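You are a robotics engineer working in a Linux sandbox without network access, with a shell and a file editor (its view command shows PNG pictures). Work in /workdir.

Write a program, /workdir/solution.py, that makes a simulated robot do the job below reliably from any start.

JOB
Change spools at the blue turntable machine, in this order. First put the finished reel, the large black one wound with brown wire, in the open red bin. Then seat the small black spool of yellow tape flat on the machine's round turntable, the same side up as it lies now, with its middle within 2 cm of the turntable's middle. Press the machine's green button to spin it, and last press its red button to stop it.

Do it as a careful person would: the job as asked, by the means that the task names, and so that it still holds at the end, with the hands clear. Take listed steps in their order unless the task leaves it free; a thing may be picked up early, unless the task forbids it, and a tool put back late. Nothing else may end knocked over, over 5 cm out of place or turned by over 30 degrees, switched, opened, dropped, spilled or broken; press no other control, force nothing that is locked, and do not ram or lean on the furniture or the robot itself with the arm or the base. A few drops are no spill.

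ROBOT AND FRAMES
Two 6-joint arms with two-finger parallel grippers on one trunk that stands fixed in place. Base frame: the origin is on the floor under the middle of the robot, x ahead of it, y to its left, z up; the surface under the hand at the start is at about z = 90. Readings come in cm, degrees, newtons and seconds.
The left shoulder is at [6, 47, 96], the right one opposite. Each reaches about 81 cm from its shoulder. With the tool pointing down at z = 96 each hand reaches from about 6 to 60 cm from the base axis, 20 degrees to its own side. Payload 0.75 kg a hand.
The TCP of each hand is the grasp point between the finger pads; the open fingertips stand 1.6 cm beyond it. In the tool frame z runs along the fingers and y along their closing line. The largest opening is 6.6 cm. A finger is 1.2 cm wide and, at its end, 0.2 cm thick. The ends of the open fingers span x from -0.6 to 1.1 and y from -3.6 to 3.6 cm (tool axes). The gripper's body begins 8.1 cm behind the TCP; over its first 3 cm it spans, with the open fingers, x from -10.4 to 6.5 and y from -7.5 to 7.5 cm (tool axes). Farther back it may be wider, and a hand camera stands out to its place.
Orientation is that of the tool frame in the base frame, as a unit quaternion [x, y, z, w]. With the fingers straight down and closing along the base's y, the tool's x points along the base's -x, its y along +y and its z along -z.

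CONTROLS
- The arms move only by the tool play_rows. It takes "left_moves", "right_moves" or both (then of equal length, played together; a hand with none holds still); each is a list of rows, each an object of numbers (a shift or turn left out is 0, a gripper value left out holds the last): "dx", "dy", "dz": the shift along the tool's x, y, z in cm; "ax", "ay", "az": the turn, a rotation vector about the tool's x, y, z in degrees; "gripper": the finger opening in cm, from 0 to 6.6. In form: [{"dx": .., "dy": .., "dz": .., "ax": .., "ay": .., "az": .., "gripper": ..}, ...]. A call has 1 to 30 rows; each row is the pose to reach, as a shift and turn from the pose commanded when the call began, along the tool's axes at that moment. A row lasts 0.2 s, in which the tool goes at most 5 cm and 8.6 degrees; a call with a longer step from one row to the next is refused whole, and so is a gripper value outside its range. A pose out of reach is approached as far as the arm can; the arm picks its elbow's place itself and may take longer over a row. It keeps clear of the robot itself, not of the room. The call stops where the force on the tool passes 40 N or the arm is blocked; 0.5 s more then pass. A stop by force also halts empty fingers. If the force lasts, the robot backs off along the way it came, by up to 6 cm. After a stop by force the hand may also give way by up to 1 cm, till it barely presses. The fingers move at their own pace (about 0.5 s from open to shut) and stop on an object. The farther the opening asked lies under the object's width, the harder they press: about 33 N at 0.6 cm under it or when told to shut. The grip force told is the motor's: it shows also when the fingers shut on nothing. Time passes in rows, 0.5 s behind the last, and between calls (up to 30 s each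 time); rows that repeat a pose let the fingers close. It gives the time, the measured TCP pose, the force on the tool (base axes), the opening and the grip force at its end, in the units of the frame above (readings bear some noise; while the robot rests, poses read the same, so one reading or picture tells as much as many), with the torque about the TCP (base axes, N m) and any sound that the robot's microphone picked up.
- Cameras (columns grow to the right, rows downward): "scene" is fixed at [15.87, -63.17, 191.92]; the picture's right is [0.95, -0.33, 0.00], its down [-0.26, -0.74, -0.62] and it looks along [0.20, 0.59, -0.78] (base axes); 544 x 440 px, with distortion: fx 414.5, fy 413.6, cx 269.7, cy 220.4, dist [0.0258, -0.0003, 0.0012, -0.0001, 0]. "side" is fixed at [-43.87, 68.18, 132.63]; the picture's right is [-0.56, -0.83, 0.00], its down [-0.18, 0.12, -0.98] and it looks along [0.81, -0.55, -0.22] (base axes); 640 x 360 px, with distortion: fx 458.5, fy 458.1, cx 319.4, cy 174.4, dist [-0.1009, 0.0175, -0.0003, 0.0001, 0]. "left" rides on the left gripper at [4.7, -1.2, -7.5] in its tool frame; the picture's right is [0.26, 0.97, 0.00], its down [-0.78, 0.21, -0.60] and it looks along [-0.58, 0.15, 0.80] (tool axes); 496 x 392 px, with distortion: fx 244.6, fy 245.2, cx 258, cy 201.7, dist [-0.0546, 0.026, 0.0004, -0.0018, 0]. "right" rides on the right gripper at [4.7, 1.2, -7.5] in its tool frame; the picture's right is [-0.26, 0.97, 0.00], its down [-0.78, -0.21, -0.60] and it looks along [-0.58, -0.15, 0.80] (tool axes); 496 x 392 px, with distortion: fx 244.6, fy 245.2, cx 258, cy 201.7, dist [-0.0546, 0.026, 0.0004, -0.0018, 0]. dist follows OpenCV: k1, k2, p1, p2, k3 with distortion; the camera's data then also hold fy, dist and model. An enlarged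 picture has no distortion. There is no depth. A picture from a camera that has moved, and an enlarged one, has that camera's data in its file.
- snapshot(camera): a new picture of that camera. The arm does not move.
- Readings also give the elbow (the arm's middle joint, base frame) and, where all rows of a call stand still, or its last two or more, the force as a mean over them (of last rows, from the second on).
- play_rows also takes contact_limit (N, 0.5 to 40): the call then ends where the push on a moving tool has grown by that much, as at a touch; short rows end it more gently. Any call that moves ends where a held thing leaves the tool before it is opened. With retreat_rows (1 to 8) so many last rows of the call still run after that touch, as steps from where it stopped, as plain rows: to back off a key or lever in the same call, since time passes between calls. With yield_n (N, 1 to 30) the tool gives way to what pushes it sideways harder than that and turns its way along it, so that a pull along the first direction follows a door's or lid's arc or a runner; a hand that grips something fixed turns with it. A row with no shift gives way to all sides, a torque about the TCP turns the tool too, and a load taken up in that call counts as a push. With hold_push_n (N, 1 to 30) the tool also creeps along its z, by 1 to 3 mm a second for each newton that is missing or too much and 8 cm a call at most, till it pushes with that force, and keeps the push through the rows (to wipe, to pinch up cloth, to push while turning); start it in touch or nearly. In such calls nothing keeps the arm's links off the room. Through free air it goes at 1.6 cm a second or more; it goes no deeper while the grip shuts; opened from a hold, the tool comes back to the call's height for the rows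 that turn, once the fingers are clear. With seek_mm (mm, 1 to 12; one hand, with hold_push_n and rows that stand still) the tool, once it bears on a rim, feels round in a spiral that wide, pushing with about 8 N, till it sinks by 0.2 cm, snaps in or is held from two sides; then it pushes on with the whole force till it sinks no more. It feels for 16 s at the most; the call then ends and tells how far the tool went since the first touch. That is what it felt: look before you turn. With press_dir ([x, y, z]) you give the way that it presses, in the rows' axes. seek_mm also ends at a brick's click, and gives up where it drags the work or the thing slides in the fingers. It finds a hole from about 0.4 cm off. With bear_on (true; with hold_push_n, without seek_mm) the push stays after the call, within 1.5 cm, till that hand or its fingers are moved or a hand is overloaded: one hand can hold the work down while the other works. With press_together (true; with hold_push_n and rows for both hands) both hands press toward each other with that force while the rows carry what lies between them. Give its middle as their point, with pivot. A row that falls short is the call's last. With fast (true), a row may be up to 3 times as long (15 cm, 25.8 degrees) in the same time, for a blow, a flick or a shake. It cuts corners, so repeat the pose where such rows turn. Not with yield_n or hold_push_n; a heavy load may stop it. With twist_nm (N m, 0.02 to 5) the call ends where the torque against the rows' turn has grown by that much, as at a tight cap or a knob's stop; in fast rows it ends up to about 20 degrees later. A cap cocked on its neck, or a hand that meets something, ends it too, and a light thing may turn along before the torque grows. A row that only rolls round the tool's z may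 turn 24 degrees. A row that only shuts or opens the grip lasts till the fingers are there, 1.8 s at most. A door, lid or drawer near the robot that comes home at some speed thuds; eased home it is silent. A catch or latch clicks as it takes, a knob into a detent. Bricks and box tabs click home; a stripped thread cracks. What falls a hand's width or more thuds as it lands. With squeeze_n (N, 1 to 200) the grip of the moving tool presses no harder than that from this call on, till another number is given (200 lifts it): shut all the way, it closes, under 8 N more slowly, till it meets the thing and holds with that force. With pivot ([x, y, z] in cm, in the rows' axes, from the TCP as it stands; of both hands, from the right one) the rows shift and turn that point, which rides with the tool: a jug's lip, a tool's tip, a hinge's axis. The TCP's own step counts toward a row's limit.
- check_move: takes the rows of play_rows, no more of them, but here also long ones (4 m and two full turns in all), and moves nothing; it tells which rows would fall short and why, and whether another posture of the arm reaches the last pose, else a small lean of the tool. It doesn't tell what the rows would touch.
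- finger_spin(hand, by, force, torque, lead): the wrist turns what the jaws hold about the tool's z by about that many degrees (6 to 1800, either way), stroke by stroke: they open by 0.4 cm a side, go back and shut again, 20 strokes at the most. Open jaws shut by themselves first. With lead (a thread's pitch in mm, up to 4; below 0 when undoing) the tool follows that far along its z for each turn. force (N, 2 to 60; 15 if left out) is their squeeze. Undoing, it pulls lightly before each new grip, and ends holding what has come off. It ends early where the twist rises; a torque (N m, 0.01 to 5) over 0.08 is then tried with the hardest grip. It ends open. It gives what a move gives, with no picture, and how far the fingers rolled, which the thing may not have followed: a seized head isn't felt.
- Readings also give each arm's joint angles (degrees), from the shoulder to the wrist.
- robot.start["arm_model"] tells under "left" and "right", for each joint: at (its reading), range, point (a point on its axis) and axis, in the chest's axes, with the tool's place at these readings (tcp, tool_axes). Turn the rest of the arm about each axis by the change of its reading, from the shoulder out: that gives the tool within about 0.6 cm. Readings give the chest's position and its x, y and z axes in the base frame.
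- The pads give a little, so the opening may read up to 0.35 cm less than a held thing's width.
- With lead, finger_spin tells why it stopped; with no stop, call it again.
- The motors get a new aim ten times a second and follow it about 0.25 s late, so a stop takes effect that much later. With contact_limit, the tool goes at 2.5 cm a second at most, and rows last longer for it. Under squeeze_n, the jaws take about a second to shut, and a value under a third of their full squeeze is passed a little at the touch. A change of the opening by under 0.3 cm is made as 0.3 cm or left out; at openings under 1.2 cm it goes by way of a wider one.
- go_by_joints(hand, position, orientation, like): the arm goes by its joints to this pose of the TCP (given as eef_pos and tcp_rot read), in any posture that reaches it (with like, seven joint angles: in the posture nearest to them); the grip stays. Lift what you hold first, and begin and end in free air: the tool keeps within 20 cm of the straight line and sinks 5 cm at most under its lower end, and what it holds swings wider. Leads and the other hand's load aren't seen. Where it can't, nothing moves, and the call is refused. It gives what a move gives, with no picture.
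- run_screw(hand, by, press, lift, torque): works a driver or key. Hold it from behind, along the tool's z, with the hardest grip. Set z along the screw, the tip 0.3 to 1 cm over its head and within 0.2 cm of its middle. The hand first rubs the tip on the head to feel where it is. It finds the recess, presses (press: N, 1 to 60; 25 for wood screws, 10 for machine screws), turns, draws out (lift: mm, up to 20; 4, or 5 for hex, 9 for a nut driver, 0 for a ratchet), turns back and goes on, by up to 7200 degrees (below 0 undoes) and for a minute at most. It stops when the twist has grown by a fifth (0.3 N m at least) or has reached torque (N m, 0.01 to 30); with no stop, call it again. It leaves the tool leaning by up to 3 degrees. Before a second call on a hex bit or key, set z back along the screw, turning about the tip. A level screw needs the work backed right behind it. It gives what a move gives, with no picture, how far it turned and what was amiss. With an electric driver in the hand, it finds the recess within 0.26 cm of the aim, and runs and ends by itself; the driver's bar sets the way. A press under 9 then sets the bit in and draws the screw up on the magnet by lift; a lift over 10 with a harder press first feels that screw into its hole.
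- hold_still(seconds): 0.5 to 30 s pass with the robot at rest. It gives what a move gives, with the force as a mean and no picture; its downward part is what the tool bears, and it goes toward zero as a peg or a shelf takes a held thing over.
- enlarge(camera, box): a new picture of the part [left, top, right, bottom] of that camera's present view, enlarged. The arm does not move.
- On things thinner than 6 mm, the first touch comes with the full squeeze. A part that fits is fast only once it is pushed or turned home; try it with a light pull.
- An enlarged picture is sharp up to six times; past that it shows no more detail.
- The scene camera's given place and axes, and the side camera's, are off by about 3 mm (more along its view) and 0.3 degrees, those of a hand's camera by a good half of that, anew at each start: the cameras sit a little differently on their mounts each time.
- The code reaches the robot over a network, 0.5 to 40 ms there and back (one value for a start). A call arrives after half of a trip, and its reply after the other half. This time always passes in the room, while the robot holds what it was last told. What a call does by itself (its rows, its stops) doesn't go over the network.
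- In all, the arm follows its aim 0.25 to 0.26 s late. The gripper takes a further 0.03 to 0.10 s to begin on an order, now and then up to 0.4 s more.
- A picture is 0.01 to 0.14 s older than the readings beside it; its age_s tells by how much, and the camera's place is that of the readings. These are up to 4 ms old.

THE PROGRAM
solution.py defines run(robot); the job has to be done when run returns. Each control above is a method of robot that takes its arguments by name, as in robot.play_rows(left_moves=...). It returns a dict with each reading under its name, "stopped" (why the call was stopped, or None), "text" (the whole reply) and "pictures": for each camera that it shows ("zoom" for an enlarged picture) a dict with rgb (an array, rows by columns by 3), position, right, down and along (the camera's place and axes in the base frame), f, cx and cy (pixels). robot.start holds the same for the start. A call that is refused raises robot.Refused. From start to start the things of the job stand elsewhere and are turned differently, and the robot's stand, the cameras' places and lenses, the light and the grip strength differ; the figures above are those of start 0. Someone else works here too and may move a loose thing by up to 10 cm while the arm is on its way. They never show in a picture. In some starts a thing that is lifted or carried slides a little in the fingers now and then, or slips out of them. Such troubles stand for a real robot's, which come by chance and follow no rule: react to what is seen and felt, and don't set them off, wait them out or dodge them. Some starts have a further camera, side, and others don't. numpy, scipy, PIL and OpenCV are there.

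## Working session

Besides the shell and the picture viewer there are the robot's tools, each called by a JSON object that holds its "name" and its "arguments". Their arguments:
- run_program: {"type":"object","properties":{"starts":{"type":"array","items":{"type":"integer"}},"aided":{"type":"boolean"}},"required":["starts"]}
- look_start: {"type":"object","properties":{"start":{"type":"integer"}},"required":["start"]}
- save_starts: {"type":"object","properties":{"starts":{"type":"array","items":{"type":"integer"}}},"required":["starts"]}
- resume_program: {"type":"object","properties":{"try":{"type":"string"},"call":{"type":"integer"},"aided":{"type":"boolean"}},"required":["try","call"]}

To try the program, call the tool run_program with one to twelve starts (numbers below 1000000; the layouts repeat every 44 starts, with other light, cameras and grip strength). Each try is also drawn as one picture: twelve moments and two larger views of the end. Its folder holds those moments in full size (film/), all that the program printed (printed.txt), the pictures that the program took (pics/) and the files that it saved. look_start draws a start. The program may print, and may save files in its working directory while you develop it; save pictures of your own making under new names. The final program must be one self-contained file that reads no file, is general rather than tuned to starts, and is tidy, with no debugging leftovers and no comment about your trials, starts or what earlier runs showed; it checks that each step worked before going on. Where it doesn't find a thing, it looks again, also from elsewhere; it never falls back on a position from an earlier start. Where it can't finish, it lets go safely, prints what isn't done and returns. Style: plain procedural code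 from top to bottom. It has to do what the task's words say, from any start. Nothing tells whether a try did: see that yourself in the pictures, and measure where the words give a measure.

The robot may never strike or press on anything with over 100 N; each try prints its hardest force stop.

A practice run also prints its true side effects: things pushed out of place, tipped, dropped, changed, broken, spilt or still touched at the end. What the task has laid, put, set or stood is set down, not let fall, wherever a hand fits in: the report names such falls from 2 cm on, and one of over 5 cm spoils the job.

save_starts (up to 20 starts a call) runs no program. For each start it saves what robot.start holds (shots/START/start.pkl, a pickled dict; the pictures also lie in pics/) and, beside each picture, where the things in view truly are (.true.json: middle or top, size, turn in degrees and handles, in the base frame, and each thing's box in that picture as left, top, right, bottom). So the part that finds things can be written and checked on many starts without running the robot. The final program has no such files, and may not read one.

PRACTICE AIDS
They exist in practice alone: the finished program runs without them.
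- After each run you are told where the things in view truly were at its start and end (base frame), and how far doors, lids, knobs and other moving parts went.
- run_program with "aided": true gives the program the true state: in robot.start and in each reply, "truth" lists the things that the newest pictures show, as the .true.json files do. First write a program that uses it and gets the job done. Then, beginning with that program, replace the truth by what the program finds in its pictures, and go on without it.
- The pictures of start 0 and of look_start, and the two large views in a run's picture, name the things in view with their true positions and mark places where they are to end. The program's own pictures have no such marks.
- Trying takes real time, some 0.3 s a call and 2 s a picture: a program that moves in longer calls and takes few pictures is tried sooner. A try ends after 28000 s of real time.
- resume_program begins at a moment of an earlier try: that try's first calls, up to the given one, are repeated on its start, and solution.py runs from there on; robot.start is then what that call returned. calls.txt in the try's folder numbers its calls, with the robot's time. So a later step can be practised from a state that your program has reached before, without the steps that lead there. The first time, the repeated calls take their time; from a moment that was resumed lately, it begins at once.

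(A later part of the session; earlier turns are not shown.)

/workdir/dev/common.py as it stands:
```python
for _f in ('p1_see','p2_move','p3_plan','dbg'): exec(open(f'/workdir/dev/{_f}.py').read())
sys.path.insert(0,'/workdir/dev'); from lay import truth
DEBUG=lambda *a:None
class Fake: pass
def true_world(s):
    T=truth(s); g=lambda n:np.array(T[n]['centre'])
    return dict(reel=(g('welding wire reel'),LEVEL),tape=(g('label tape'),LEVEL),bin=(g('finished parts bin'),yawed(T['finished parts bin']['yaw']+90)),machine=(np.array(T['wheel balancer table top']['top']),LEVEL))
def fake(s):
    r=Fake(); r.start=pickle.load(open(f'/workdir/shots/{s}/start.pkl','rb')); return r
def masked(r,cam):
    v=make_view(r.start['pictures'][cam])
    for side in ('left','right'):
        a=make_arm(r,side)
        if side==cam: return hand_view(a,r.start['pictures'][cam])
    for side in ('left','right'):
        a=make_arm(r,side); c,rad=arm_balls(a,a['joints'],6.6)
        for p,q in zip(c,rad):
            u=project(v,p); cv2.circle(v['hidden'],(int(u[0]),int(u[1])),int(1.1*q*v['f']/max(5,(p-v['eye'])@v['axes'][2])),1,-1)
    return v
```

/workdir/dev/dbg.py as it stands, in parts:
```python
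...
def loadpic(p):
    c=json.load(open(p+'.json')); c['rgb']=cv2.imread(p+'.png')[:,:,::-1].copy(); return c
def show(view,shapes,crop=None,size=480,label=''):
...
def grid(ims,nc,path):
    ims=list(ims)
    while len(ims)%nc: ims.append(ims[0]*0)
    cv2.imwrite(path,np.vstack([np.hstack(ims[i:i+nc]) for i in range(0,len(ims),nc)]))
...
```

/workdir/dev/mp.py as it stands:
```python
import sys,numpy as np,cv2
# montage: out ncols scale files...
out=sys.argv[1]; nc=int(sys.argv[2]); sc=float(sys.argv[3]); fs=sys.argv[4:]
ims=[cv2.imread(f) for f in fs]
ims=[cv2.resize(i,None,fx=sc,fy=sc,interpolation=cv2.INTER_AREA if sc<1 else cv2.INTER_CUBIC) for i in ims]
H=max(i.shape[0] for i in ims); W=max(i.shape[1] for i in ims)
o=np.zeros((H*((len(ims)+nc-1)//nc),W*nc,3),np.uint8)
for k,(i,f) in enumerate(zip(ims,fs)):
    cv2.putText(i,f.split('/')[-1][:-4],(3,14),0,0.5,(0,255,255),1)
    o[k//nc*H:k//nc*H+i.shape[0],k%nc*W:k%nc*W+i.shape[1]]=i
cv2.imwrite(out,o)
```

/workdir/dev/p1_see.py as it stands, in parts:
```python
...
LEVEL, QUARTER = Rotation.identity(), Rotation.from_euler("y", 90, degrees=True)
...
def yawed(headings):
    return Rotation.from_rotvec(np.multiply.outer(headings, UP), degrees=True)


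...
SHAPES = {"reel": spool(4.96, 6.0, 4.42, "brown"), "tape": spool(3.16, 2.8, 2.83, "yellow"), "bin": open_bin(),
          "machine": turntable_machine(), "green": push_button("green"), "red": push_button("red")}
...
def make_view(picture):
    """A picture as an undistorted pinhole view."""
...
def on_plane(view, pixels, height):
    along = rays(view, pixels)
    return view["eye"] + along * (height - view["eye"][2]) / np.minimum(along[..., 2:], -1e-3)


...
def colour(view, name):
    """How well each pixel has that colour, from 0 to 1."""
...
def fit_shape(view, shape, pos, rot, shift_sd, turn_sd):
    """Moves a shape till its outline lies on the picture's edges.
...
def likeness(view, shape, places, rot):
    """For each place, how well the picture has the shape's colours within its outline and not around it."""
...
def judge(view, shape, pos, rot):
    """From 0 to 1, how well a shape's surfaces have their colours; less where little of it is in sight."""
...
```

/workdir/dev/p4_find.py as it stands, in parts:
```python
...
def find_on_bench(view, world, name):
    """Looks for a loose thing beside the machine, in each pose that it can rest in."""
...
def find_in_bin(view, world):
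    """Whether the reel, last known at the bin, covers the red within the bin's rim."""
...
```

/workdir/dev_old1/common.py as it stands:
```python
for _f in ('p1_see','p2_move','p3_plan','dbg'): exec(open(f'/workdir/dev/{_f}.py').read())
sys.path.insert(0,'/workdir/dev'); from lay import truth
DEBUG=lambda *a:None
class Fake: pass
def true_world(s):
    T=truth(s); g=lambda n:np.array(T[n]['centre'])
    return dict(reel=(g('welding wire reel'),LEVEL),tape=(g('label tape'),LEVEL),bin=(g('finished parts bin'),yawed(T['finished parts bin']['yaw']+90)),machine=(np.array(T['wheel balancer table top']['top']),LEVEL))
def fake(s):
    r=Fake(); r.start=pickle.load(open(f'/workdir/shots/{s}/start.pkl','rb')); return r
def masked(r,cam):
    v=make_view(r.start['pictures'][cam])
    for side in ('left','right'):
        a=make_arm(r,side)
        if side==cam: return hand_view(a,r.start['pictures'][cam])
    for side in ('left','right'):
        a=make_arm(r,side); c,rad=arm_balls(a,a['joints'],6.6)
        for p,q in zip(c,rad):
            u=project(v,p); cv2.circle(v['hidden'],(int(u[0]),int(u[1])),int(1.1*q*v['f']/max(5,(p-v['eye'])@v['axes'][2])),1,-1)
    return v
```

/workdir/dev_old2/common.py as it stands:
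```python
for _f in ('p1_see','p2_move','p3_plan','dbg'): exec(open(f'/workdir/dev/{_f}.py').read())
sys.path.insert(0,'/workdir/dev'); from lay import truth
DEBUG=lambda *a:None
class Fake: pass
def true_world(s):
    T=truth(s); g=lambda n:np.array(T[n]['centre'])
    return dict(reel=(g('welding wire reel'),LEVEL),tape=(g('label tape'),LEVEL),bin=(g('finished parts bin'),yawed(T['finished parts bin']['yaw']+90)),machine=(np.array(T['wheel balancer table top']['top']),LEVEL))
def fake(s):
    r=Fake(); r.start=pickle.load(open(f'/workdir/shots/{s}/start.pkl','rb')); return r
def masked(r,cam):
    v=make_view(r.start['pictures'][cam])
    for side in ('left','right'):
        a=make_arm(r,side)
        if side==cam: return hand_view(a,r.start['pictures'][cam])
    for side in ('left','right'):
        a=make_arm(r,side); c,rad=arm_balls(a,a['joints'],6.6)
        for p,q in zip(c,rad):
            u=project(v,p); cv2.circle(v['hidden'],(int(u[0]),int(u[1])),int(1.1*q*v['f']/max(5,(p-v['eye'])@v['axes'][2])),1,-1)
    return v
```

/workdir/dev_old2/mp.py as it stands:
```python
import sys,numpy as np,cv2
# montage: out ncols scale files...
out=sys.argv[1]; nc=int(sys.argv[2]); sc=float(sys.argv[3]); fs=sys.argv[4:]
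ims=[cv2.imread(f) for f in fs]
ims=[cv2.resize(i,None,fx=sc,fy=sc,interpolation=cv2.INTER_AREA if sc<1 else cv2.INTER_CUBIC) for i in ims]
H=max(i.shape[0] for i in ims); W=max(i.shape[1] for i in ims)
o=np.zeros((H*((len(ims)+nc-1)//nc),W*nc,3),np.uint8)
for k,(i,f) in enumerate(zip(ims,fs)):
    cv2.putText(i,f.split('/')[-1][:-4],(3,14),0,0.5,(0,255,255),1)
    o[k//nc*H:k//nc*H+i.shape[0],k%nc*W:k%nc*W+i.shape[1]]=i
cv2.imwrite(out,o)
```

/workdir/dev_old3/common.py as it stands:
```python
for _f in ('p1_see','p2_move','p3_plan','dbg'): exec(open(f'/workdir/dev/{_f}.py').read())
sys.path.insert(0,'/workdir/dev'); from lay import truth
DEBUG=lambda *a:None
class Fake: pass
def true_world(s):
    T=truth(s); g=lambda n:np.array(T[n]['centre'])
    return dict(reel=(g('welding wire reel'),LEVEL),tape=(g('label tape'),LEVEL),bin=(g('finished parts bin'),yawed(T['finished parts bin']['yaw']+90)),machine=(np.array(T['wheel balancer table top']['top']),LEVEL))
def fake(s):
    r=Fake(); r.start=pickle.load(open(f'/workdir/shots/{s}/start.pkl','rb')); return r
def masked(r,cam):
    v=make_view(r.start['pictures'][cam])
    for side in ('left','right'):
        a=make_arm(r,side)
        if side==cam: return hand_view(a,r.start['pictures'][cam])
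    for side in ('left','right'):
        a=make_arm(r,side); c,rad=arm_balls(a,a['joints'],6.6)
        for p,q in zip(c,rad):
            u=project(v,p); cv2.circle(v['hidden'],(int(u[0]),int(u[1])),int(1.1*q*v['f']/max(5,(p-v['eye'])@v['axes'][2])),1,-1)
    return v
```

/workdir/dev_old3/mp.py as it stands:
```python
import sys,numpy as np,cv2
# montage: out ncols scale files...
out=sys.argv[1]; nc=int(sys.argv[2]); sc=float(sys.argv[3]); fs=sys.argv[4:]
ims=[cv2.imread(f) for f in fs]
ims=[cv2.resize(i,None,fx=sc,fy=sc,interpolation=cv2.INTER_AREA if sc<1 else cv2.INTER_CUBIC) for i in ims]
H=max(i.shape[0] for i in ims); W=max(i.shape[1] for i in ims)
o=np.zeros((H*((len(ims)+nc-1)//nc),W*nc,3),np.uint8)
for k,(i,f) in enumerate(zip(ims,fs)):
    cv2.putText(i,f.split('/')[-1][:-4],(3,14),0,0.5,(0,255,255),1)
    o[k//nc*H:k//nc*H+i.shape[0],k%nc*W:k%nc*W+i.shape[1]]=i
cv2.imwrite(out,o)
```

```bash
cd /workdir && sed -n 1,12p runs/019_start13/log.txt | cut -c1-170; sed -n 34,48p runs/019_start13/log.txt | cut -c1-170;  sed -n 95,125p runs/019_start13/log.txt | cut -c1-170; ls runs/019_start13/pics | grep png | tr '\n' ' '; cat dev/dbg.py
```

```text
mount left [-0.29  0.09  0.4 ] 0.99
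mount right [-0.01 -0.09  0.02] 0.98
  travel left [  8.95  63.74 107.01] h 90.0 0.0 0.0 short 0.0 gap 7.1 [ 80. -25. 109.   0.  96.   0.]
  travel right [  8.95 -63.74 107.01] h 90.0 0.0 0.0 short 0.0 gap 7.1 [-80. -25. 109.  -0.  96.  -0.]
machine scene [ 59.88  44.74 101.7 ] 0.99
survey scene False ['bin', 'reel', 'tape']
  bench bin [ 59.79 -22.39  93.68] 18 False 1.0
  bench reel [39.71 -5.23 92.95] -2 False 1.0
  bench tape [48.16 13.26 91.36] -2 False 0.96
WORLD {'machine': array([ 59.88,  44.74, 101.7 ]), 'reel': array([39.71, -5.23, 92.95]), 'bin': array([ 59.79, -22.39,  93.68]), 'tape': array([48.16, 13.26, 91.36])} [0.
ERROR {'machine': array([-0.12, -0.26]), 'reel': array([ 0.11, -0.13]), 'tape': array([ 0.06, -0.14]), 'bin': array([ 0.09, -0.29])}
wall grip right 20.0 1.4630834279580365 [1.29 2.9  3.26]
  move right [ 31.08 -10.18  98.29] err [-0.03 -0.01 -0.12] [ 0.2  0.4 -0.1] [1.5, -1.9, 2.1] 41.2
  move right [28.62 -9.7  98.59] err [-0.05  0.17  0.1 ] [ 0.4 -0.2 -0.1] [0.9, -13.1, 2.4] 41.5
binning 0.0 30.0 0.0 0.0 5.4 [  2.92  50.69 122.03 182.39   1.22   0.84   1.66   2.91]
  travel right [ 57.72 -22.83 108.76] h 112.0 0.0 0.0 short 0.1 gap 1.2 [28. 34. 48. -8. 67. 10.]
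  move right [ 57.72 -22.83 108.76] err [-0.08 -0.06 -0.03] [ 0.1  0.2 -0.4] [24.3, 11.7, 8.3] 55.9
    first 0.25 other 0.85 [ 59.28 -22.14  93.84] [ 63.78 -20.19  93.74]
  seen bin [ 63.86 -19.76  93.86] -157 lean [3.8  2.67 0.06] 0.85
TROUBLE the bin has moved
  travel right [  8.95 -63.74 107.01] h 90.0 25.0 0.0 short 0.0 gap 6.6 [-80. -25. 109.  -0.  96.  -0.]
survey scene False ['bin', 'reel', 'tape']
  bench bin [ 59.57 -22.25  93.66] 18 False 1.0
  bench reel [ 35.76 -13.05  94.86] 154 True 1.0
  bench tape [47.9  13.42 91.36] 0 False 0.96
WORLD {'machine': array([ 59.61,  44.9 , 101.7 ]), 'reel': array([ 35.76, -13.05,  94.86]), 'bin': array([ 59.57, -22.25,  93.66]), 'tape': array([47.9 , 13.42, 91.36])} 
ERROR {'machine': array([-0.39, -0.1 ]), 'reel': array([-0.04, -0.05]), 'tape': array([-0.2 ,  0.02]), 'bin': array([-0.13, -0.15])}
survey scene False ['bin', 'reel', 'tape']
  bench bin [ 59.58 -22.26  93.66] 18 False 1.0
  bench reel [ 35.74 -13.03  94.88] 154 True 1.0
  bench tape [47.91 13.42 91.36] 0 False 0.98
WORLD {'machine': array([ 59.61,  44.9 , 101.7 ]), 'reel': array([ 35.74, -13.03,  94.88]), 'bin': array([ 59.58, -22.26,  93.66]), 'tape': array([47.91, 13.42, 91.36])} 
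ERROR {'machine': array([-0.39, -0.1 ]), 'reel': array([-0.06, -0.03]), 'tape': array([-0.19,  0.02]), 'bin': array([-0.12, -0.16])}
binning 0.0 30.0 0.0 -1.5 7.6 [  4.79  32.95 117.15 176.35   2.5    1.84   1.9    3.81]
  travel right [ 56.35 -23.31 108.74] h 90.0 0.0 25.0 short 0.0 gap 6.7 [27. 32. 51. -5. 68.  9.]
  move right [ 56.35 -23.31 108.74] err [-0.11 -0.15 -0.45] [-0.5  0.6 -0.1] [23.3, 11.5, 8.4] 54.7
    first 0.74 other 0.77 [ 60.05 -22.55  93.84] [ 64.57 -20.56  93.98]
  seen bin [ 59.59 -21.53  93.83] 23 lean [4.03 1.84 0.  ] 0.74
  travel right [ 34.6  -15.19 105.89] h 90.0 0.0 0.0 short 0.0 gap 4.4 [ 48.  16.  74.   0.  77. -16.]
  move right [ 34.6  -15.19 105.89] err [-0.03 -0.03  0.04] [ 0.  -0.   0.4] [12.7, 12.1, 4.3] 47.8
    first 0.78 other 0.78 [ 35.65 -12.06  95.02] [ 35.64 -12.07  95.02]
  seen reel [ 35.82 -12.13  95.02] 160 lean [3.68 0.9  0.03] 0.78
  move right [ 35.22 -13.55 102.16] err [ 0.19 -0.1  -0.16] [ 0.1 -0.2 -0.3] [0.5, 2.1, 6.6] 47.1
  move right [ 35.22 -13.55 102.16] err [ 0.01  0.14 -0.  ] [-0.1  0.1  0.1] [-9.0, -11.4, -5.8] 47.1
  move right [ 35.22 -13.55 102.16] err [ 0.08 -0.04  0.18] [ 0.1 -0.1 -0.1] [13.6, 14.0, 5.5] 47.1
    first 0.71 other 0.98 [ 36.08 -12.4   94.92] [ 36.08 -12.4   94.92]
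  seen reel [ 35.96 -12.36  94.91] 159 lean [4.04 1.84 0.  ] 0.98
  move right [ 35.68 -13.11  99.25] err [-0.08 -0.   -0.11] [-0.4  0.4  0.4] [2.1, 0.2, 6.0] 46.1
  grip 0 5.96 20.0 [ 35.63 -13.08  99.12]
  move right [ 35.63 -13.08 101.12] err [ 0.04  0.15 -0.28] [-0.4 -0.1 -0. ] [0.5, -0.5, -11.1] 47.1
  load [ 0.41 -0.06  4.32] [-0.  1.  0.] 0.97 0.97
  travel right [ 56.47 -22.88 108.91] h 112.0 0.0 0.0 short 0.0 gap 1.2 [28. 32. 50. -6. 68.  4.]
  load [ 0.42 -0.04  4.31] [-0.  1.  0.] 0.97 0.97
  move right [ 56.55 -22.8  108.87] err [-0.02 -0.05 -0.28] [-0.1  0.1 -0.2] [-19.4, -10.2, -12.3] 55.1
bin change 0.0020666101 17691.018
  move right [ 56.53 -22.85 107.89] err [-0.09  0.23 -0.27] [-0.2  0.3  0.5] [23.2, 12.7, 6.4] 54.5
  lower 1.70 0.30 [21.9, 12.5, 5.4]
  lower 2.70 0.24 [22.8, 11.9, 4.9]
000_left.png 000_right.png 000_scene.png 000_side.png 008_scene.png 009_zoom.png 010_scene.png 015_right.png 017_right.png 022_right.png 027_right.png 046_right.png 051_zoom.png 052_scene.png 057_right.png 062_zoom.png 063_scene.png 068_right.png 073_zoom.png 074_scene.png 079_right.png 084_zoom.png 085_scene.png 090_right.png 095_zoom.png 096_scene.png 101_right.png 102_zoom.png 105_right.png 110_right.png 114_right.png 117_right.png 119_zoom.png 143_zoom.png 144_scene.png 148_left.png 151_left.png 156_left.png 160_left.png 175_zoom.png 176_zoom.png 177_scene.png 181_left.png 183_left.png 185_left.png 186_left.png 187_left.png 194_left.png 200_left.png 205_zoom.png 206_zoom.png 207_scene.png import json,pickle,glob,sys,os
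def loadpic(p):
    c=json.load(open(p+'.json')); c['rgb']=cv2.imread(p+'.png')[:,:,::-1].copy(); return c
def show(view,shapes,crop=None,size=480,label=''):
    im=(255*np.clip(view['rgb'][:,:,::-1]/255.,0,1)**0.7).astype(np.uint8)
    pts=[project(view,pos+rot.apply(outline(view,parts,pos,rot)[0])) if len(outline(view,parts,pos,rot)[0]) else np.zeros((0,2)) for parts,pos,rot in shapes]
    allp=np.vstack(pts) if pts else np.zeros((0,2))
    H,W=im.shape[:2]
    if crop and len(allp): c=(allp.min(0)+allp.max(0))/2; s=np.ptp(allp,axis=0).max()*crop
    else: c=np.array([W/2,H/2]); s=max(W,H)
    k=size/s; M=np.array([[k,0,size/2-k*c[0]],[0,k,size/2-k*c[1]]])
    im=im.copy(); im[view['hidden']>0]=im[view['hidden']>0]//2+np.array([60,0,60],np.uint8)
    im=cv2.warpAffine(im,M,(size,size),flags=cv2.INTER_CUBIC)
    for u in allp:
        u=k*(u-c)+size/2; cv2.circle(im,(int(round(u[0])),int(round(u[1]))),1,(0,255,0),-1)
    cv2.putText(im,label,(3,14),0,0.45,(0,255,255),1)
    return im
def grid(ims,nc,path):
    ims=list(ims)
    while len(ims)%nc: ims.append(ims[0]*0)
    cv2.imwrite(path,np.vstack([np.hstack(ims[i:i+nc]) for i in range(0,len(ims),nc)]))
np.set_printoptions(precision=2,suppress=True,linewidth=200)
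```

```bash
cd /workdir && cat > dev/t_b13.py <<'EOF'
exec(open('/workdir/dev/common.py').read())
v=make_view(loadpic('/workdir/runs/019_start13/pics/046_right'))
S=SHAPES['bin']
a=(np.array([59.28,-22.14,93.84]),yawed(np.float64(18)))
ims=[]
for pos,rot in (a,(np.array([63.78,-20.19,93.74]),yawed(np.float64(-157)))):
    for k in range(2):
        pos,rot,sup=fit_shape(v,S,pos,rot,1.0,[3,3,6]); print(pos,rot.as_euler('xyz',degrees=True),sup,judge(v,S,pos,rot))
    ims.append(show(v,[(S['parts'],pos,rot)],None,560))
grid(ims,2,'/workdir/v/x.png')
EOF
python3 dev/t_b13.py; python3 dev/mp.py v/y.png 2 1 runs/019_start26/pics/$(ls runs/019_start26/pics | grep zoom.png | tail -1) runs/019_start26/pics/$(ls runs/019_start26/pics | grep scene.png | tail -1)
```

```text
[ 60.1  -22.77  93.92] [-4.37 -0.43 23.41] 0.9893617021276596 0.25916428311283685
[ 60.1  -22.77  93.92] [-4.51 -0.48 23.39] 0.9789473684210527 0.25934831031159716
[ 64.67 -20.78  93.98] [   4.11    0.49 -156.63] 0.8769230769230769 1.0
[ 64.6  -20.83  93.98] [   4.55    0.9  -156.54] 0.8484848484848485 1.0
```

View /workdir/v/x.png

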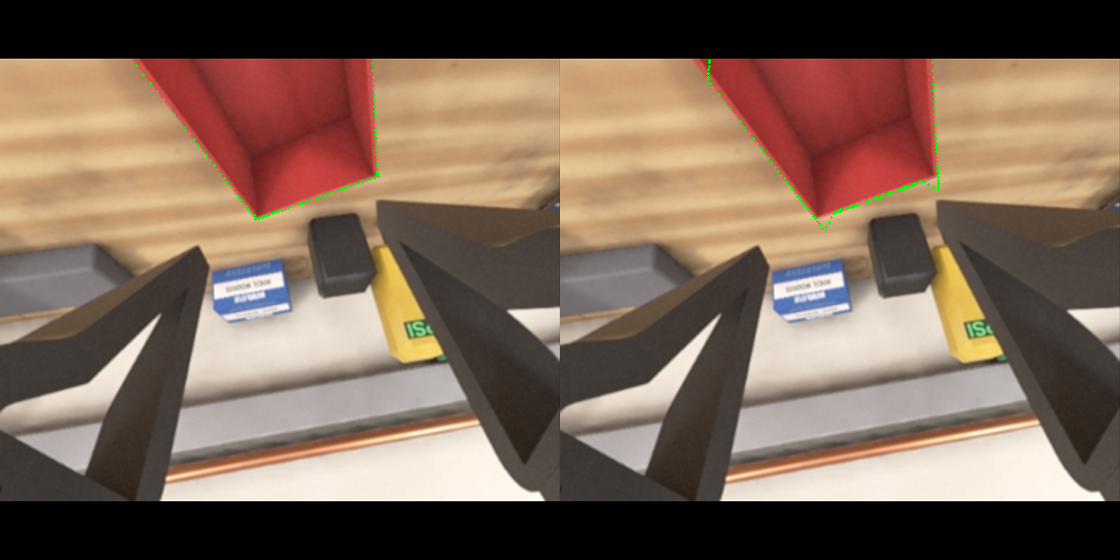

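View /workdir/v/y.png

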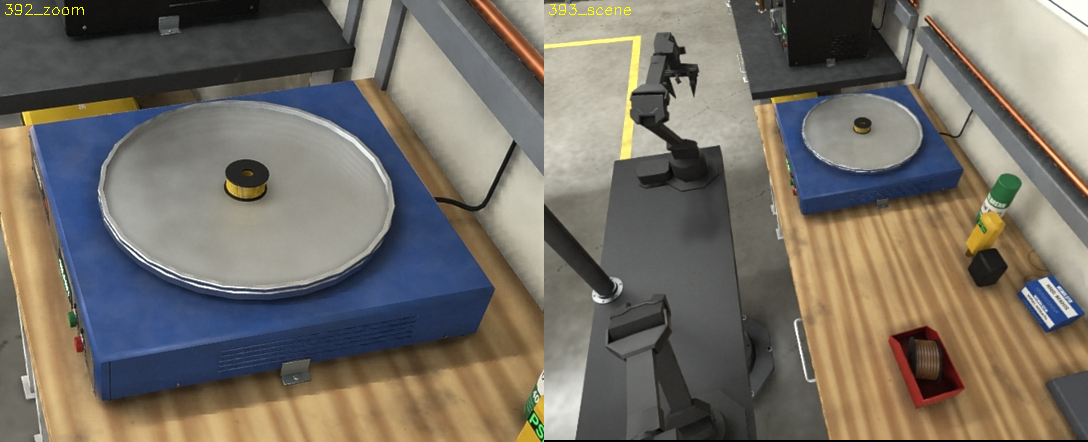

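```bash
cd /workdir && cat > dev/t_plate.py <<'EOF'
exec(open('/workdir/dev/common.py').read())
import re
END={0:(60.1,35.4),3:(64.3,50.0),5:(65.6,30.0),8:(60.1,34.3),13:(60.3,44.5),18:(59.7,45.7),22:(64.2,40.4),25:(60.1,49.3),26:(70.2,35.3),29:(64.3,49.5)}
ims=[]
for s,e in END.items():
    f=sorted(glob.glob(f'/workdir/runs/019_start{s}/pics/*_zoom.png'))[-1][:-4]
    v=make_view(loadpic(f)); m=true_world(s)['machine'][0]
    row=f'{s}'
    for sd,td in (([2,2,0],[0,0,2]),([2,2,2],[0,0,2])):
        pos,rot,sup=fit_shape(v,SHAPES['machine'],m,LEVEL,sd,td)
        pos,rot,sup=fit_shape(v,SHAPES['machine'],pos,rot,np.array(sd)/2,td)
        t,_,mk=fit_shape(v,SHAPES['tape'],np.r_[e,103.1]+pos-m,LEVEL,[1,1,0.05],0)
        row+=f' | {pos-m} {sup:.2f} tape {mk:.2f} err {(t-pos)[:2]-(np.array(e)-m[:2])}'
        if s==26: ims.append(show(v,[(SHAPES['machine']['parts'],pos,rot),(SHAPES['tape']['parts'],t,LEVEL)],1.05,700))
    print(row)
grid(ims,2,'/workdir/v/x.png')
EOF
python3 dev/t_plate.py
```

```text
0 | [-0.42  0.14  0.  ] 0.97 tape 0.99 err [0.16 0.21] | [-0.68 -0.22  0.38] 0.96 tape 0.99 err [0.22 0.15]
3 | [-0.44 -0.11  0.  ] 0.85 tape 0.99 err [ 0.18 -0.1 ] | [-0.76 -0.26  0.35] 0.88 tape 0.97 err [ 0.15 -0.01]
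5 | [-0.24  0.27 -0.  ] 0.98 tape 0.99 err [ 0.13 -0.04] | [-0.22  0.25 -0.04] 0.97 tape 0.99 err [ 0.13 -0.03]
8 | [-0.72  0.34  0.  ] 0.92 tape 1.00 err [0.06 0.25] | [-0.8  -0.23  0.46] 0.92 tape 1.00 err [0.03 0.12]
13 | [-0.14 -0.2  -0.  ] 0.95 tape 0.99 err [ 0.17 -0.08] | [-0.1  -0.2  -0.03] 0.95 tape 0.99 err [ 0.17 -0.08]
18 | [ 1.92 -1.16  0.  ] 0.95 tape 0.00 err [0. 0.] | [ 0.91 -0.68  0.34] 0.95 tape 0.00 err [0. 0.]
22 | [-0.32 -0.79  0.  ] 0.77 tape 1.00 err [-0.03  0.19] | [-0.58 -0.38  0.77] 0.95 tape 1.00 err [0.06 0.03]
25 | [ 0.01 -1.32 -0.  ] 0.85 tape 1.00 err [0.22 0.02] | [ 0.39 -0.72 -0.54] 0.84 tape 1.00 err [0.13 0.22]
26 | [0.89 0.27 0.  ] 0.73 tape 1.00 err [-0.04  0.59] | [ 0.08 -0.81  1.35] 0.97 tape 1.00 err [0.1  0.02]
29 | [-0.19 -1.21 -0.  ] 0.93 tape 0.95 err [0.09 0.03] | [-0.08 -0.66 -0.59] 0.96 tape 0.97 err [0.07 0.2 ]
```

View /workdir/v/x.png

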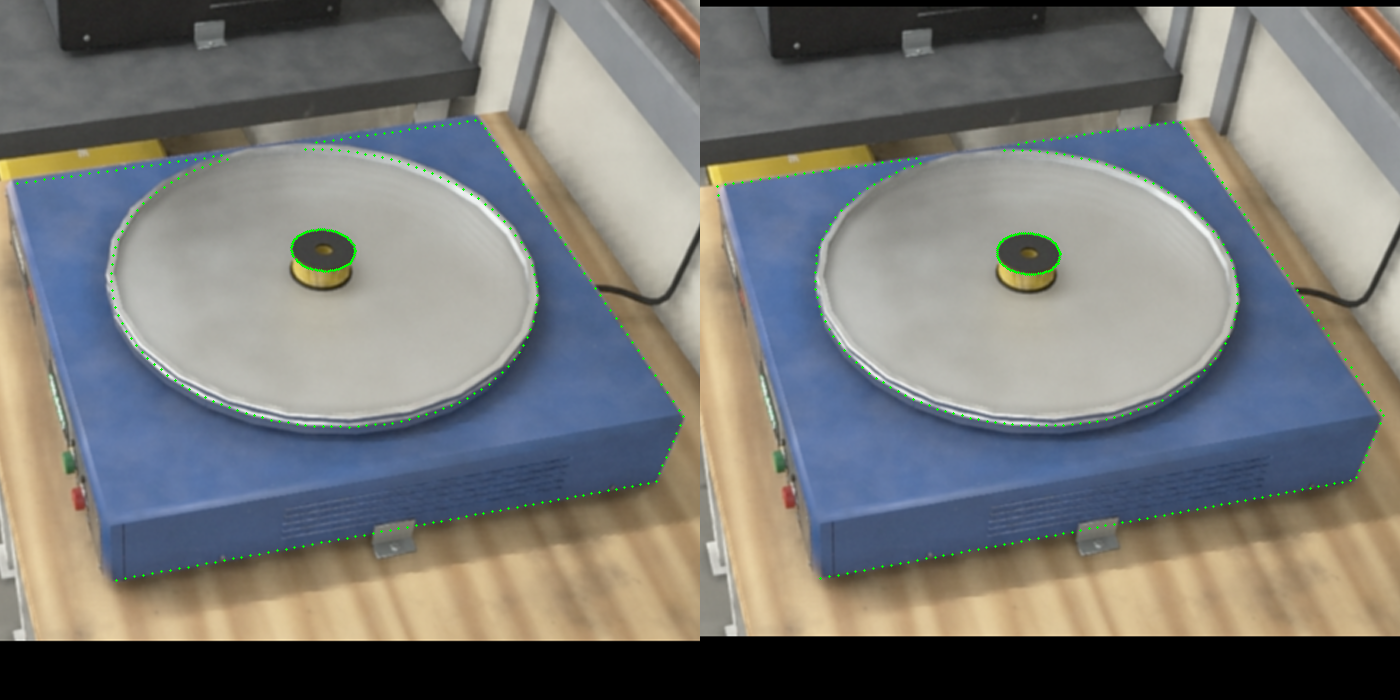

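```bash
cd /workdir && grep -n -E "survey|plate|bench|WORLD|ERROR|shift|travel left" runs/019_start18/log.txt | cut -c1-220 | sed -n 14,75p; sed -n 355,367p runs/019_start26/log.txt | cut -c1-200; sed -n 176,185p runs/019_start26/log.txt | cut -c1-200
```

```text
83:WORLD {'machine': array([ 59.41,  45.54, 101.7 ]), 'reel': array([ 46.06, -29.29,  94.95]), 'bin': array([ 47.94, -31.52,  93.91]), 'tape': array([39.39, 15.63, 91.41])} [0.  0.3 0. ]
84:ERROR {'machine': array([-0.59,  0.54]), 'reel': array([0.26, 0.61]), 'tape': array([-0.11,  0.43]), 'bin': array([ 1.54, -1.62])}
85:shift left [ 59.41  45.54 103.1 ] cost 5.8 direct 5.8 tilt 30
86:  travel left [37.77 11.17 99.13] h 112.0 7.0 15.0 short 0.0 gap 3.3 [ -58.   50.   39.   25.  109. -123.]
102:  travel left [ 59.97  45.59 107.36] h 108.0 0.0 7.0 short 3.1 gap -1.2 [-3. 30. 54.  4. 69. -3.]
104:  travel left [40.08 15.52 95.15] h 90.0 0.0 0.0 short 0.0 gap -0.2 [ -53.   48.   50.   24.  102. -121.]
114:  travel left [  8.96  63.75 106.98] h 104.0 0.0 7.0 short 0.9 gap 1.7 [ 80. -25. 109.   0.  96.   0.]
115:survey scene False ['bin', 'reel', 'tape']
116:  bench bin [ 45.22 -29.13  93.75] 72 False 0.31
117:  bench reel [ 46.03 -29.37  94.96] -6 True 0.88
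118:  bench tape [39.79 15.67 91.41] -2 False 0.97
119:survey side False ['bin']
120:  bench bin [ 47.91 -31.48  93.93] 82 False 0.97
121:WORLD {'machine': array([ 59.41,  45.51, 101.7 ]), 'reel': array([ 46.03, -29.37,  94.96]), 'bin': array([ 47.91, -31.48,  93.93]), 'tape': array([39.79, 15.67, 91.41])} [0.   0.27 0.  ]
122:ERROR {'machine': array([-0.59,  0.51]), 'reel': array([0.23, 0.53]), 'tape': array([-0.11,  0.37]), 'bin': array([ 1.51, -1.58])}
123:shift left [ 59.41  45.51 103.1 ] cost 6.4 direct 6.4 tilt 30
124:  travel left [38.16 11.21 99.13] h 112.0 7.0 15.0 short 0.0 gap 3.3 [ -58.   50.   38.   25.  109. -123.]
139:  travel left [ 59.95  45.53 107.36] h 108.0 0.0 0.0 short 3.2 gap -1.3 [-3. 30. 55.  4. 69. -3.]
141:  travel left [40.51 15.59 95.11] h 90.0 0.0 0.0 short 0.0 gap -0.2 [ -52.   48.   50.   24.  102. -120.]
151:  travel left [  8.96  63.75 106.98] h 104.0 0.0 7.0 short 0.9 gap 1.7 [ 80. -25. 109.   0.  96.   0.]
152:survey scene False ['bin', 'reel', 'tape']
153:  bench bin [ 45.31 -29.04  93.75] 72 False 0.33
154:  bench reel [ 46.07 -29.36  94.95] -6 True 0.77
155:  bench tape [39.95 15.76 91.4 ] 1 False 0.94
156:survey side False ['bin']
157:  bench bin [ 47.95 -31.52  93.91] 82 False 0.97
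158:WORLD {'machine': array([ 59.42,  45.48, 101.7 ]), 'reel': array([ 46.07, -29.36,  94.95]), 'bin': array([ 47.95, -31.52,  93.91]), 'tape': array([39.95, 15.76, 91.4 ])} [0.   0.24 0.  ]
159:ERROR {'machine': array([-0.58,  0.48]), 'reel': array([0.27, 0.54]), 'tape': array([-0.15,  0.36]), 'bin': array([ 1.55, -1.62])}
160:shift left [ 59.42  45.48 103.1 ] cost 7.0 direct 7.0 tilt 30
161:  travel left [37.58 11.64 99.12] h 117.0 7.0 25.0 short 0.1 gap 2.9 [ -59.   45.   48.   27.  102. -117.]
178:  travel left [ 59.97  45.5  107.36] h 108.0 0.0 0.0 short 2.6 gap -0.9 [-3. 30. 55.  4. 69. -3.]
191:  travel left [  8.96  63.75 106.98] h 90.0 25.0 0.0 short 0.0 gap 4.1 [ 80. -25. 109.   0.  96.   0.]
192:survey scene False ['bin', 'reel', 'tape']
193:  bench bin [ 45.83 -29.16  93.76] 74 False 0.36
194:  bench reel [ 45.98 -28.74  94.97] 1 True 0.61
195:  bench tape [71.46 -8.05 91.4 ] -4 False 0.21
196:survey scene True ['bin', 'reel', 'tape']
197:  plate [ 60.02  45.35 101.7 ] 0.93 [ 61.19  46.3  103.11] 1.0
198:survey side False ['bin', 'reel']
199:  bench bin [ 47.95 -31.5   93.91] 82 False 0.97
200:  bench reel [ 80.3 -56.   93.1] 1 False 0.38
202:WORLD {'machine': array([ 59.84,  45.48, 101.7 ]), 'reel': array([ 47.95, -31.5 ,  95.41]), 'bin': array([ 47.95, -31.5 ,  93.91]), 'tape': array([ 61.  ,  46.43, 103.11])} [0.43 0.25 0.  ]
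203:ERROR {'machine': array([-0.16,  0.48]), 'reel': array([ 2.15, -1.6 ]), 'tape': array([0.  , 0.63]), 'bin': array([ 1.55, -1.6 ])}
204:shift left [ 59.84  45.48 103.1 ] cost 8.2 direct 8.2 tilt 30
205:  travel left [ 56.32  45.61 110.84] h 90.0 0.0 25.0 short 0.0 gap 5.2 [ -4.  21.  63.   8.  68. -16.]
218:  travel left [ 59.86  44.71 107.36] h 90.0 0.0 0.0 short 0.0 gap -0.2 [-4. 29. 56.  6. 67. -4.]
232:  travel left [  8.96  63.75 106.98] h 90.0 25.0 0.0 short 0.0 gap 2.6 [ 80. -25. 109.   0.  96.   0.]
233:survey scene False ['bin', 'reel', 'tape']
234:  bench bin [ 45.72 -29.03  93.75] 72 False 0.37
235:  bench reel [ 45.98 -28.62  94.97] 1 True 0.6
236:  bench tape [71.47 -8.05 91.4 ] -4 False 0.21
237:survey scene True ['bin', 'reel', 'tape']
238:  plate [ 60.03  45.34 101.7 ] 0.93 [ 59.5   45.18 103.12] 1.0
239:survey side False ['bin', 'reel']
240:  bench bin [ 47.95 -31.5   93.91] 82 False 0.97
241:  bench reel [ 80.36 -56.    93.1 ] 1 False 0.39
243:WORLD {'machine': array([ 59.84,  45.48, 101.7 ]), 'reel': array([ 47.95, -31.5 ,  95.41]), 'bin': array([ 47.95, -31.5 ,  93.91]), 'tape': array([ 59.31,  45.32, 103.12])} [0.43 0.25 0.  ]
244:ERROR {'machine': array([-0.16,  0.48]), 'reel': array([ 2.15, -1.6 ]), 'tape': array([0.01, 0.62]), 'bin': array([ 1.55, -1.6 ])}
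245:  travel left [22.44 29.21 96.03] h 108.0 7.0 7.0 short 0.0 gap 4.2 [ -86.  -13.  137.   57.   66. -116.]
268:  travel left [  8.96  63.75 106.98] h 108.0 7.0 7.0 short 0.7 gap 2.1 [ 80. -25. 109.   0.  96.   0.]
269:survey scene False ['bin', 'reel', 'tape']
270:  bench bin [ 45.57 -29.09  93.75] 70 False 0.31
  plate [ 70.47  34.67 101.7 ] 0.74 [ 70.3   35.   103.11] 0.99
WORLD {'machine': array([ 70.43,  35.01, 101.7 ]), 'reel': array([ 61.34, -44.87,  94.96]), 'bin': array([ 61.34, -45.26,  93.69]), 'tape': array([ 70.26,  35.34, 103.11])} [-0.43 -0.61  0.  ]
ERROR {'machine': array([0.43, 0.01]), 'reel': array([ 0.24, -0.37]), 'tape': array([0.46, 0.64]), 'bin': array([ 0.14, -0.46])}
  travel left [32.81 19.22 96.03] h 100.0 0.0 15.0 short 0.0 gap 4.5 [ -68.   10.  115.   63.   53. -107.]
  move left [32.81 19.22 96.03] err [-0.08 -0.21  0.03] [-0.6  0.1 -0.1] [-1.3, -2.1, 5.3] 32.7
  seen red [38.72 16.03 95.6 ] 180 lean [ 0.  0. -0.] 0.92
  move left [30.51 18.47 96.63] err [0.11 0.09 0.06] [-0.2 -0.1  0.3] [1.9, 0.8, -9.9] 32.9
  seen red [38.61 15.76 95.82] 180 lean [0. 0. 0.] 0.96
  move left [32.89 18.18 96.84] err [-0.04 -0.12  0.04] [-0.5 -0.1 -0.1] [-5.4, 8.4, 0.6] 34.0
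  seen red [38.84 15.71 95.82] 180 lean [ 0.  0. -0.] 0.95
  seen green [39.   19.95 95.81] 180 lean [0. 0. 0.] 0.86
  lamps {'green': (51, 46), 'red': (48, 42)}
buttons [ 0.13 -0.56 -0.01] []
WORLD {'machine': array([ 70.43,  35.01, 101.7 ]), 'reel': array([ 61.39, -44.8 ,  94.95]), 'bin': array([ 61.34, -45.26,  93.69]), 'tape': array([ 70.96,  34.77, 103.1 ])} [-0.43 -0.61  0.  ]
ERROR {'machine': array([0.43, 0.01]), 'reel': array([ 0.29, -0.3 ]), 'tape': array([0.46, 0.57]), 'bin': array([ 0.14, -0.46])}
  travel left [32.81 19.22 96.03] h 100.0 0.0 15.0 short 0.0 gap 4.5 [ -68.   10.  115.   63.   53. -107.]
  move left [32.81 19.22 96.03] err [ 0.01 -0.12  0.01] [-0.3 -0.1  0. ] [-2.9, 11.9, -0.8] 32.7
  seen red [40.46 15.66 95.27] 180 lean [ 0.  0. -0.] 0.92
  move left [34.75 18.09 96.3 ] err [ 0.08 -0.05  0.02] [ 0.  -0.1 -0. ] [-6.2, 9.7, -0.7] 34.5
  seen red [40.56 15.7  95.26] 180 lean [ 0.  0. -0.] 1.0
  seen green [40.6  20.42 95.33] 180 lean [0. 0. 0.] 1.0
  lamps {'green': (52, 45), 'red': (46, 41)}
buttons [ 0.   -0.08  0.06] []
```

```bash
cd /workdir && cat > dev/t_inbin2.py <<'EOF'
exec(open('/workdir/dev/common.py').read())
exec(open('/workdir/dev/p4_find.py').read())
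import re
ims=[]
BIN={0:(55.1,-42,-110),3:(41,-20.8,-109),5:(35.4,-41.7,-9),8:(40.6,-45.7,35),13:(59.7,-22.1,-72),18:(46.4,-29.9,-7),22:(47.6,-23.8,-70),25:(49.9,-21.4,-172),26:(61.2,-44.8,-178),29:(67,-25.6,-178)}
cases=[(s,'019',b) for s,b in BIN.items()]+[(1,'018',(49,-32.7,-11)),(2,'018',(59.5,-26.1,21)),(4,'018',(60.9,-32.4,26)),(6,'018',(42.6,-34.1,-102))]
for s,run,(x,y,yaw) in cases:
    m=true_world(s)['machine'][0]; bp,br=np.array([x,y,93.75]),yawed(np.float64(yaw+90))
    for f in sorted(glob.glob(f'/workdir/runs/{run}_start{s}/pics/*_zoom.json'))[::-1]:
        v=make_view(loadpic(f[:-5])); c=on_plane(v,np.array(v['hidden'].shape[::-1])/2,93)
        if v['eye'][2]>170 and abs(c[1]-m[1]+58)<18: break
    W={'machine':true_world(s)['machine']}; out=[]; DEBUG=lambda *a:out.append(a)
    find_on_bench(v,W,'bin'); a=out[0]; row=f'{s} {(a[2]-bp)[:2]} {(a[3]-yaw-90+180)%360-180:.0f} {a[5]}'
    v2=dict(v,hidden=cv2.dilate((colour(v,'black')>.5).astype(np.uint8),np.ones((5,5),np.uint8)))
    p,r,sup=fit_shape(v2,SHAPES['bin'],bp,br,[1.2,1.2,.1],[0,0,10]); row+=f' | true fit {(p-bp)[:2]} {sup:.2f} {judge(v2,SHAPES["bin"],p,r):.2f} like {likeness(v2,SHAPES["bin"],p[None],r)}'
    find_on_bench(v,W,'reel'); a=out[-1]; row+=f' | reel {a[2]} {a[4]} {a[5]}'
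    W['bin']=bp,br; W['reel']=bp,br; find_in_bin(v,W); row+=' fill %.2f'%out[-1][1]
    print(row)
    if s in (18,5,25,29): ims+=[show(v,[(SHAPES['bin']['parts'],p,r)],1.5,330,str(s)),show(v2,[(SHAPES['bin']['parts'],p,r)],1.5,330,str(s))]
grid(ims,4,'/workdir/v/x.png')
EOF
python3 dev/t_inbin2.py
```

```text
0 [-0.38  0.43] 0 0.97 | true fit [-0.39  0.43] 0.96 1.00 like [0.72] | reel [ 54.89 -41.41  94.96] True 0.9 fill 0.52
3 [-0.38 -0.41] 0 0.99 | true fit [-0.39 -0.39] 0.98 1.00 like [0.66] | reel [ 40.28 -22.16  94.96] True 0.76 fill 0.54
5 [-0.03  0.31] 1 0.9 | true fit [-0.02  0.29] 0.90 1.00 like [0.87] | reel [ 35.21 -43.28  94.97] True 0.75 fill 0.62
8 [-0.63  0.5 ] 2 0.74 | true fit [-0.48  0.49] 0.86 1.00 like [0.8] | reel [ 39.19 -45.14  94.96] True 0.85 fill 0.50
13 [ 0.16 -0.32] 0 0.99 | true fit [ 0.11 -0.3 ] 0.97 1.00 like [0.92] | reel [ 57.9  -23.14  94.95] True 0.46 fill 0.55
18 [-1.14  0.57] -11 0.34 | true fit [-0.01 -0.01] 1.00 1.00 like [0.78] | reel [ 45.55 -28.99  94.97] True 0.62 fill 0.49
22 [-0.65 -1.07] 0 1.0 | true fit [-0.65 -1.06] 1.00 1.00 like [0.9] | reel [ 47.06 -25.44  94.94] True 0.53 fill 0.50
25 [ 0.03 -0.56] 0 1.0 | true fit [ 0.03 -0.56] 1.00 1.00 like [0.8] | reel [ 49.94 -22.07  94.95] True 0.62 fill 0.61
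26 [0.57 0.15] 0 1.0 | true fit [0.57 0.15] 1.00 1.00 like [0.8] | reel [ 61.84 -44.17  94.96] True 0.75 fill 0.49
29 [ 0.14 -0.51] 0 1.0 | true fit [ 0.14 -0.51] 1.00 1.00 like [0.81] | reel [ 69.08 -26.77  94.96] True 0.89 fill 0.45
1 [-0.22  2.24] -180 0.85 | true fit [-0.4  1.3] 0.75 1.00 like [0.66] | reel [ 74.69 -25.53  93.  ] False 0.3 fill 0.41
2 [0.49 0.14] 0 0.99 | true fit [0.49 0.11] 0.99 1.00 like [0.83] | reel [ 61.92 -25.3   94.93] True 0.87 fill 0.49
4 [-0.42  0.42] 0 0.98 | true fit [-0.42  0.41] 0.98 1.00 like [0.81] | reel [ 60.07 -30.58  94.97] True 0.69 fill 0.57
6 [0.16 0.31] 0 1.0 | true fit [0.15 0.31] 1.00 1.00 like [0.74] | reel [ 42.09 -33.74  94.95] True 0.74 fill 0.53
```

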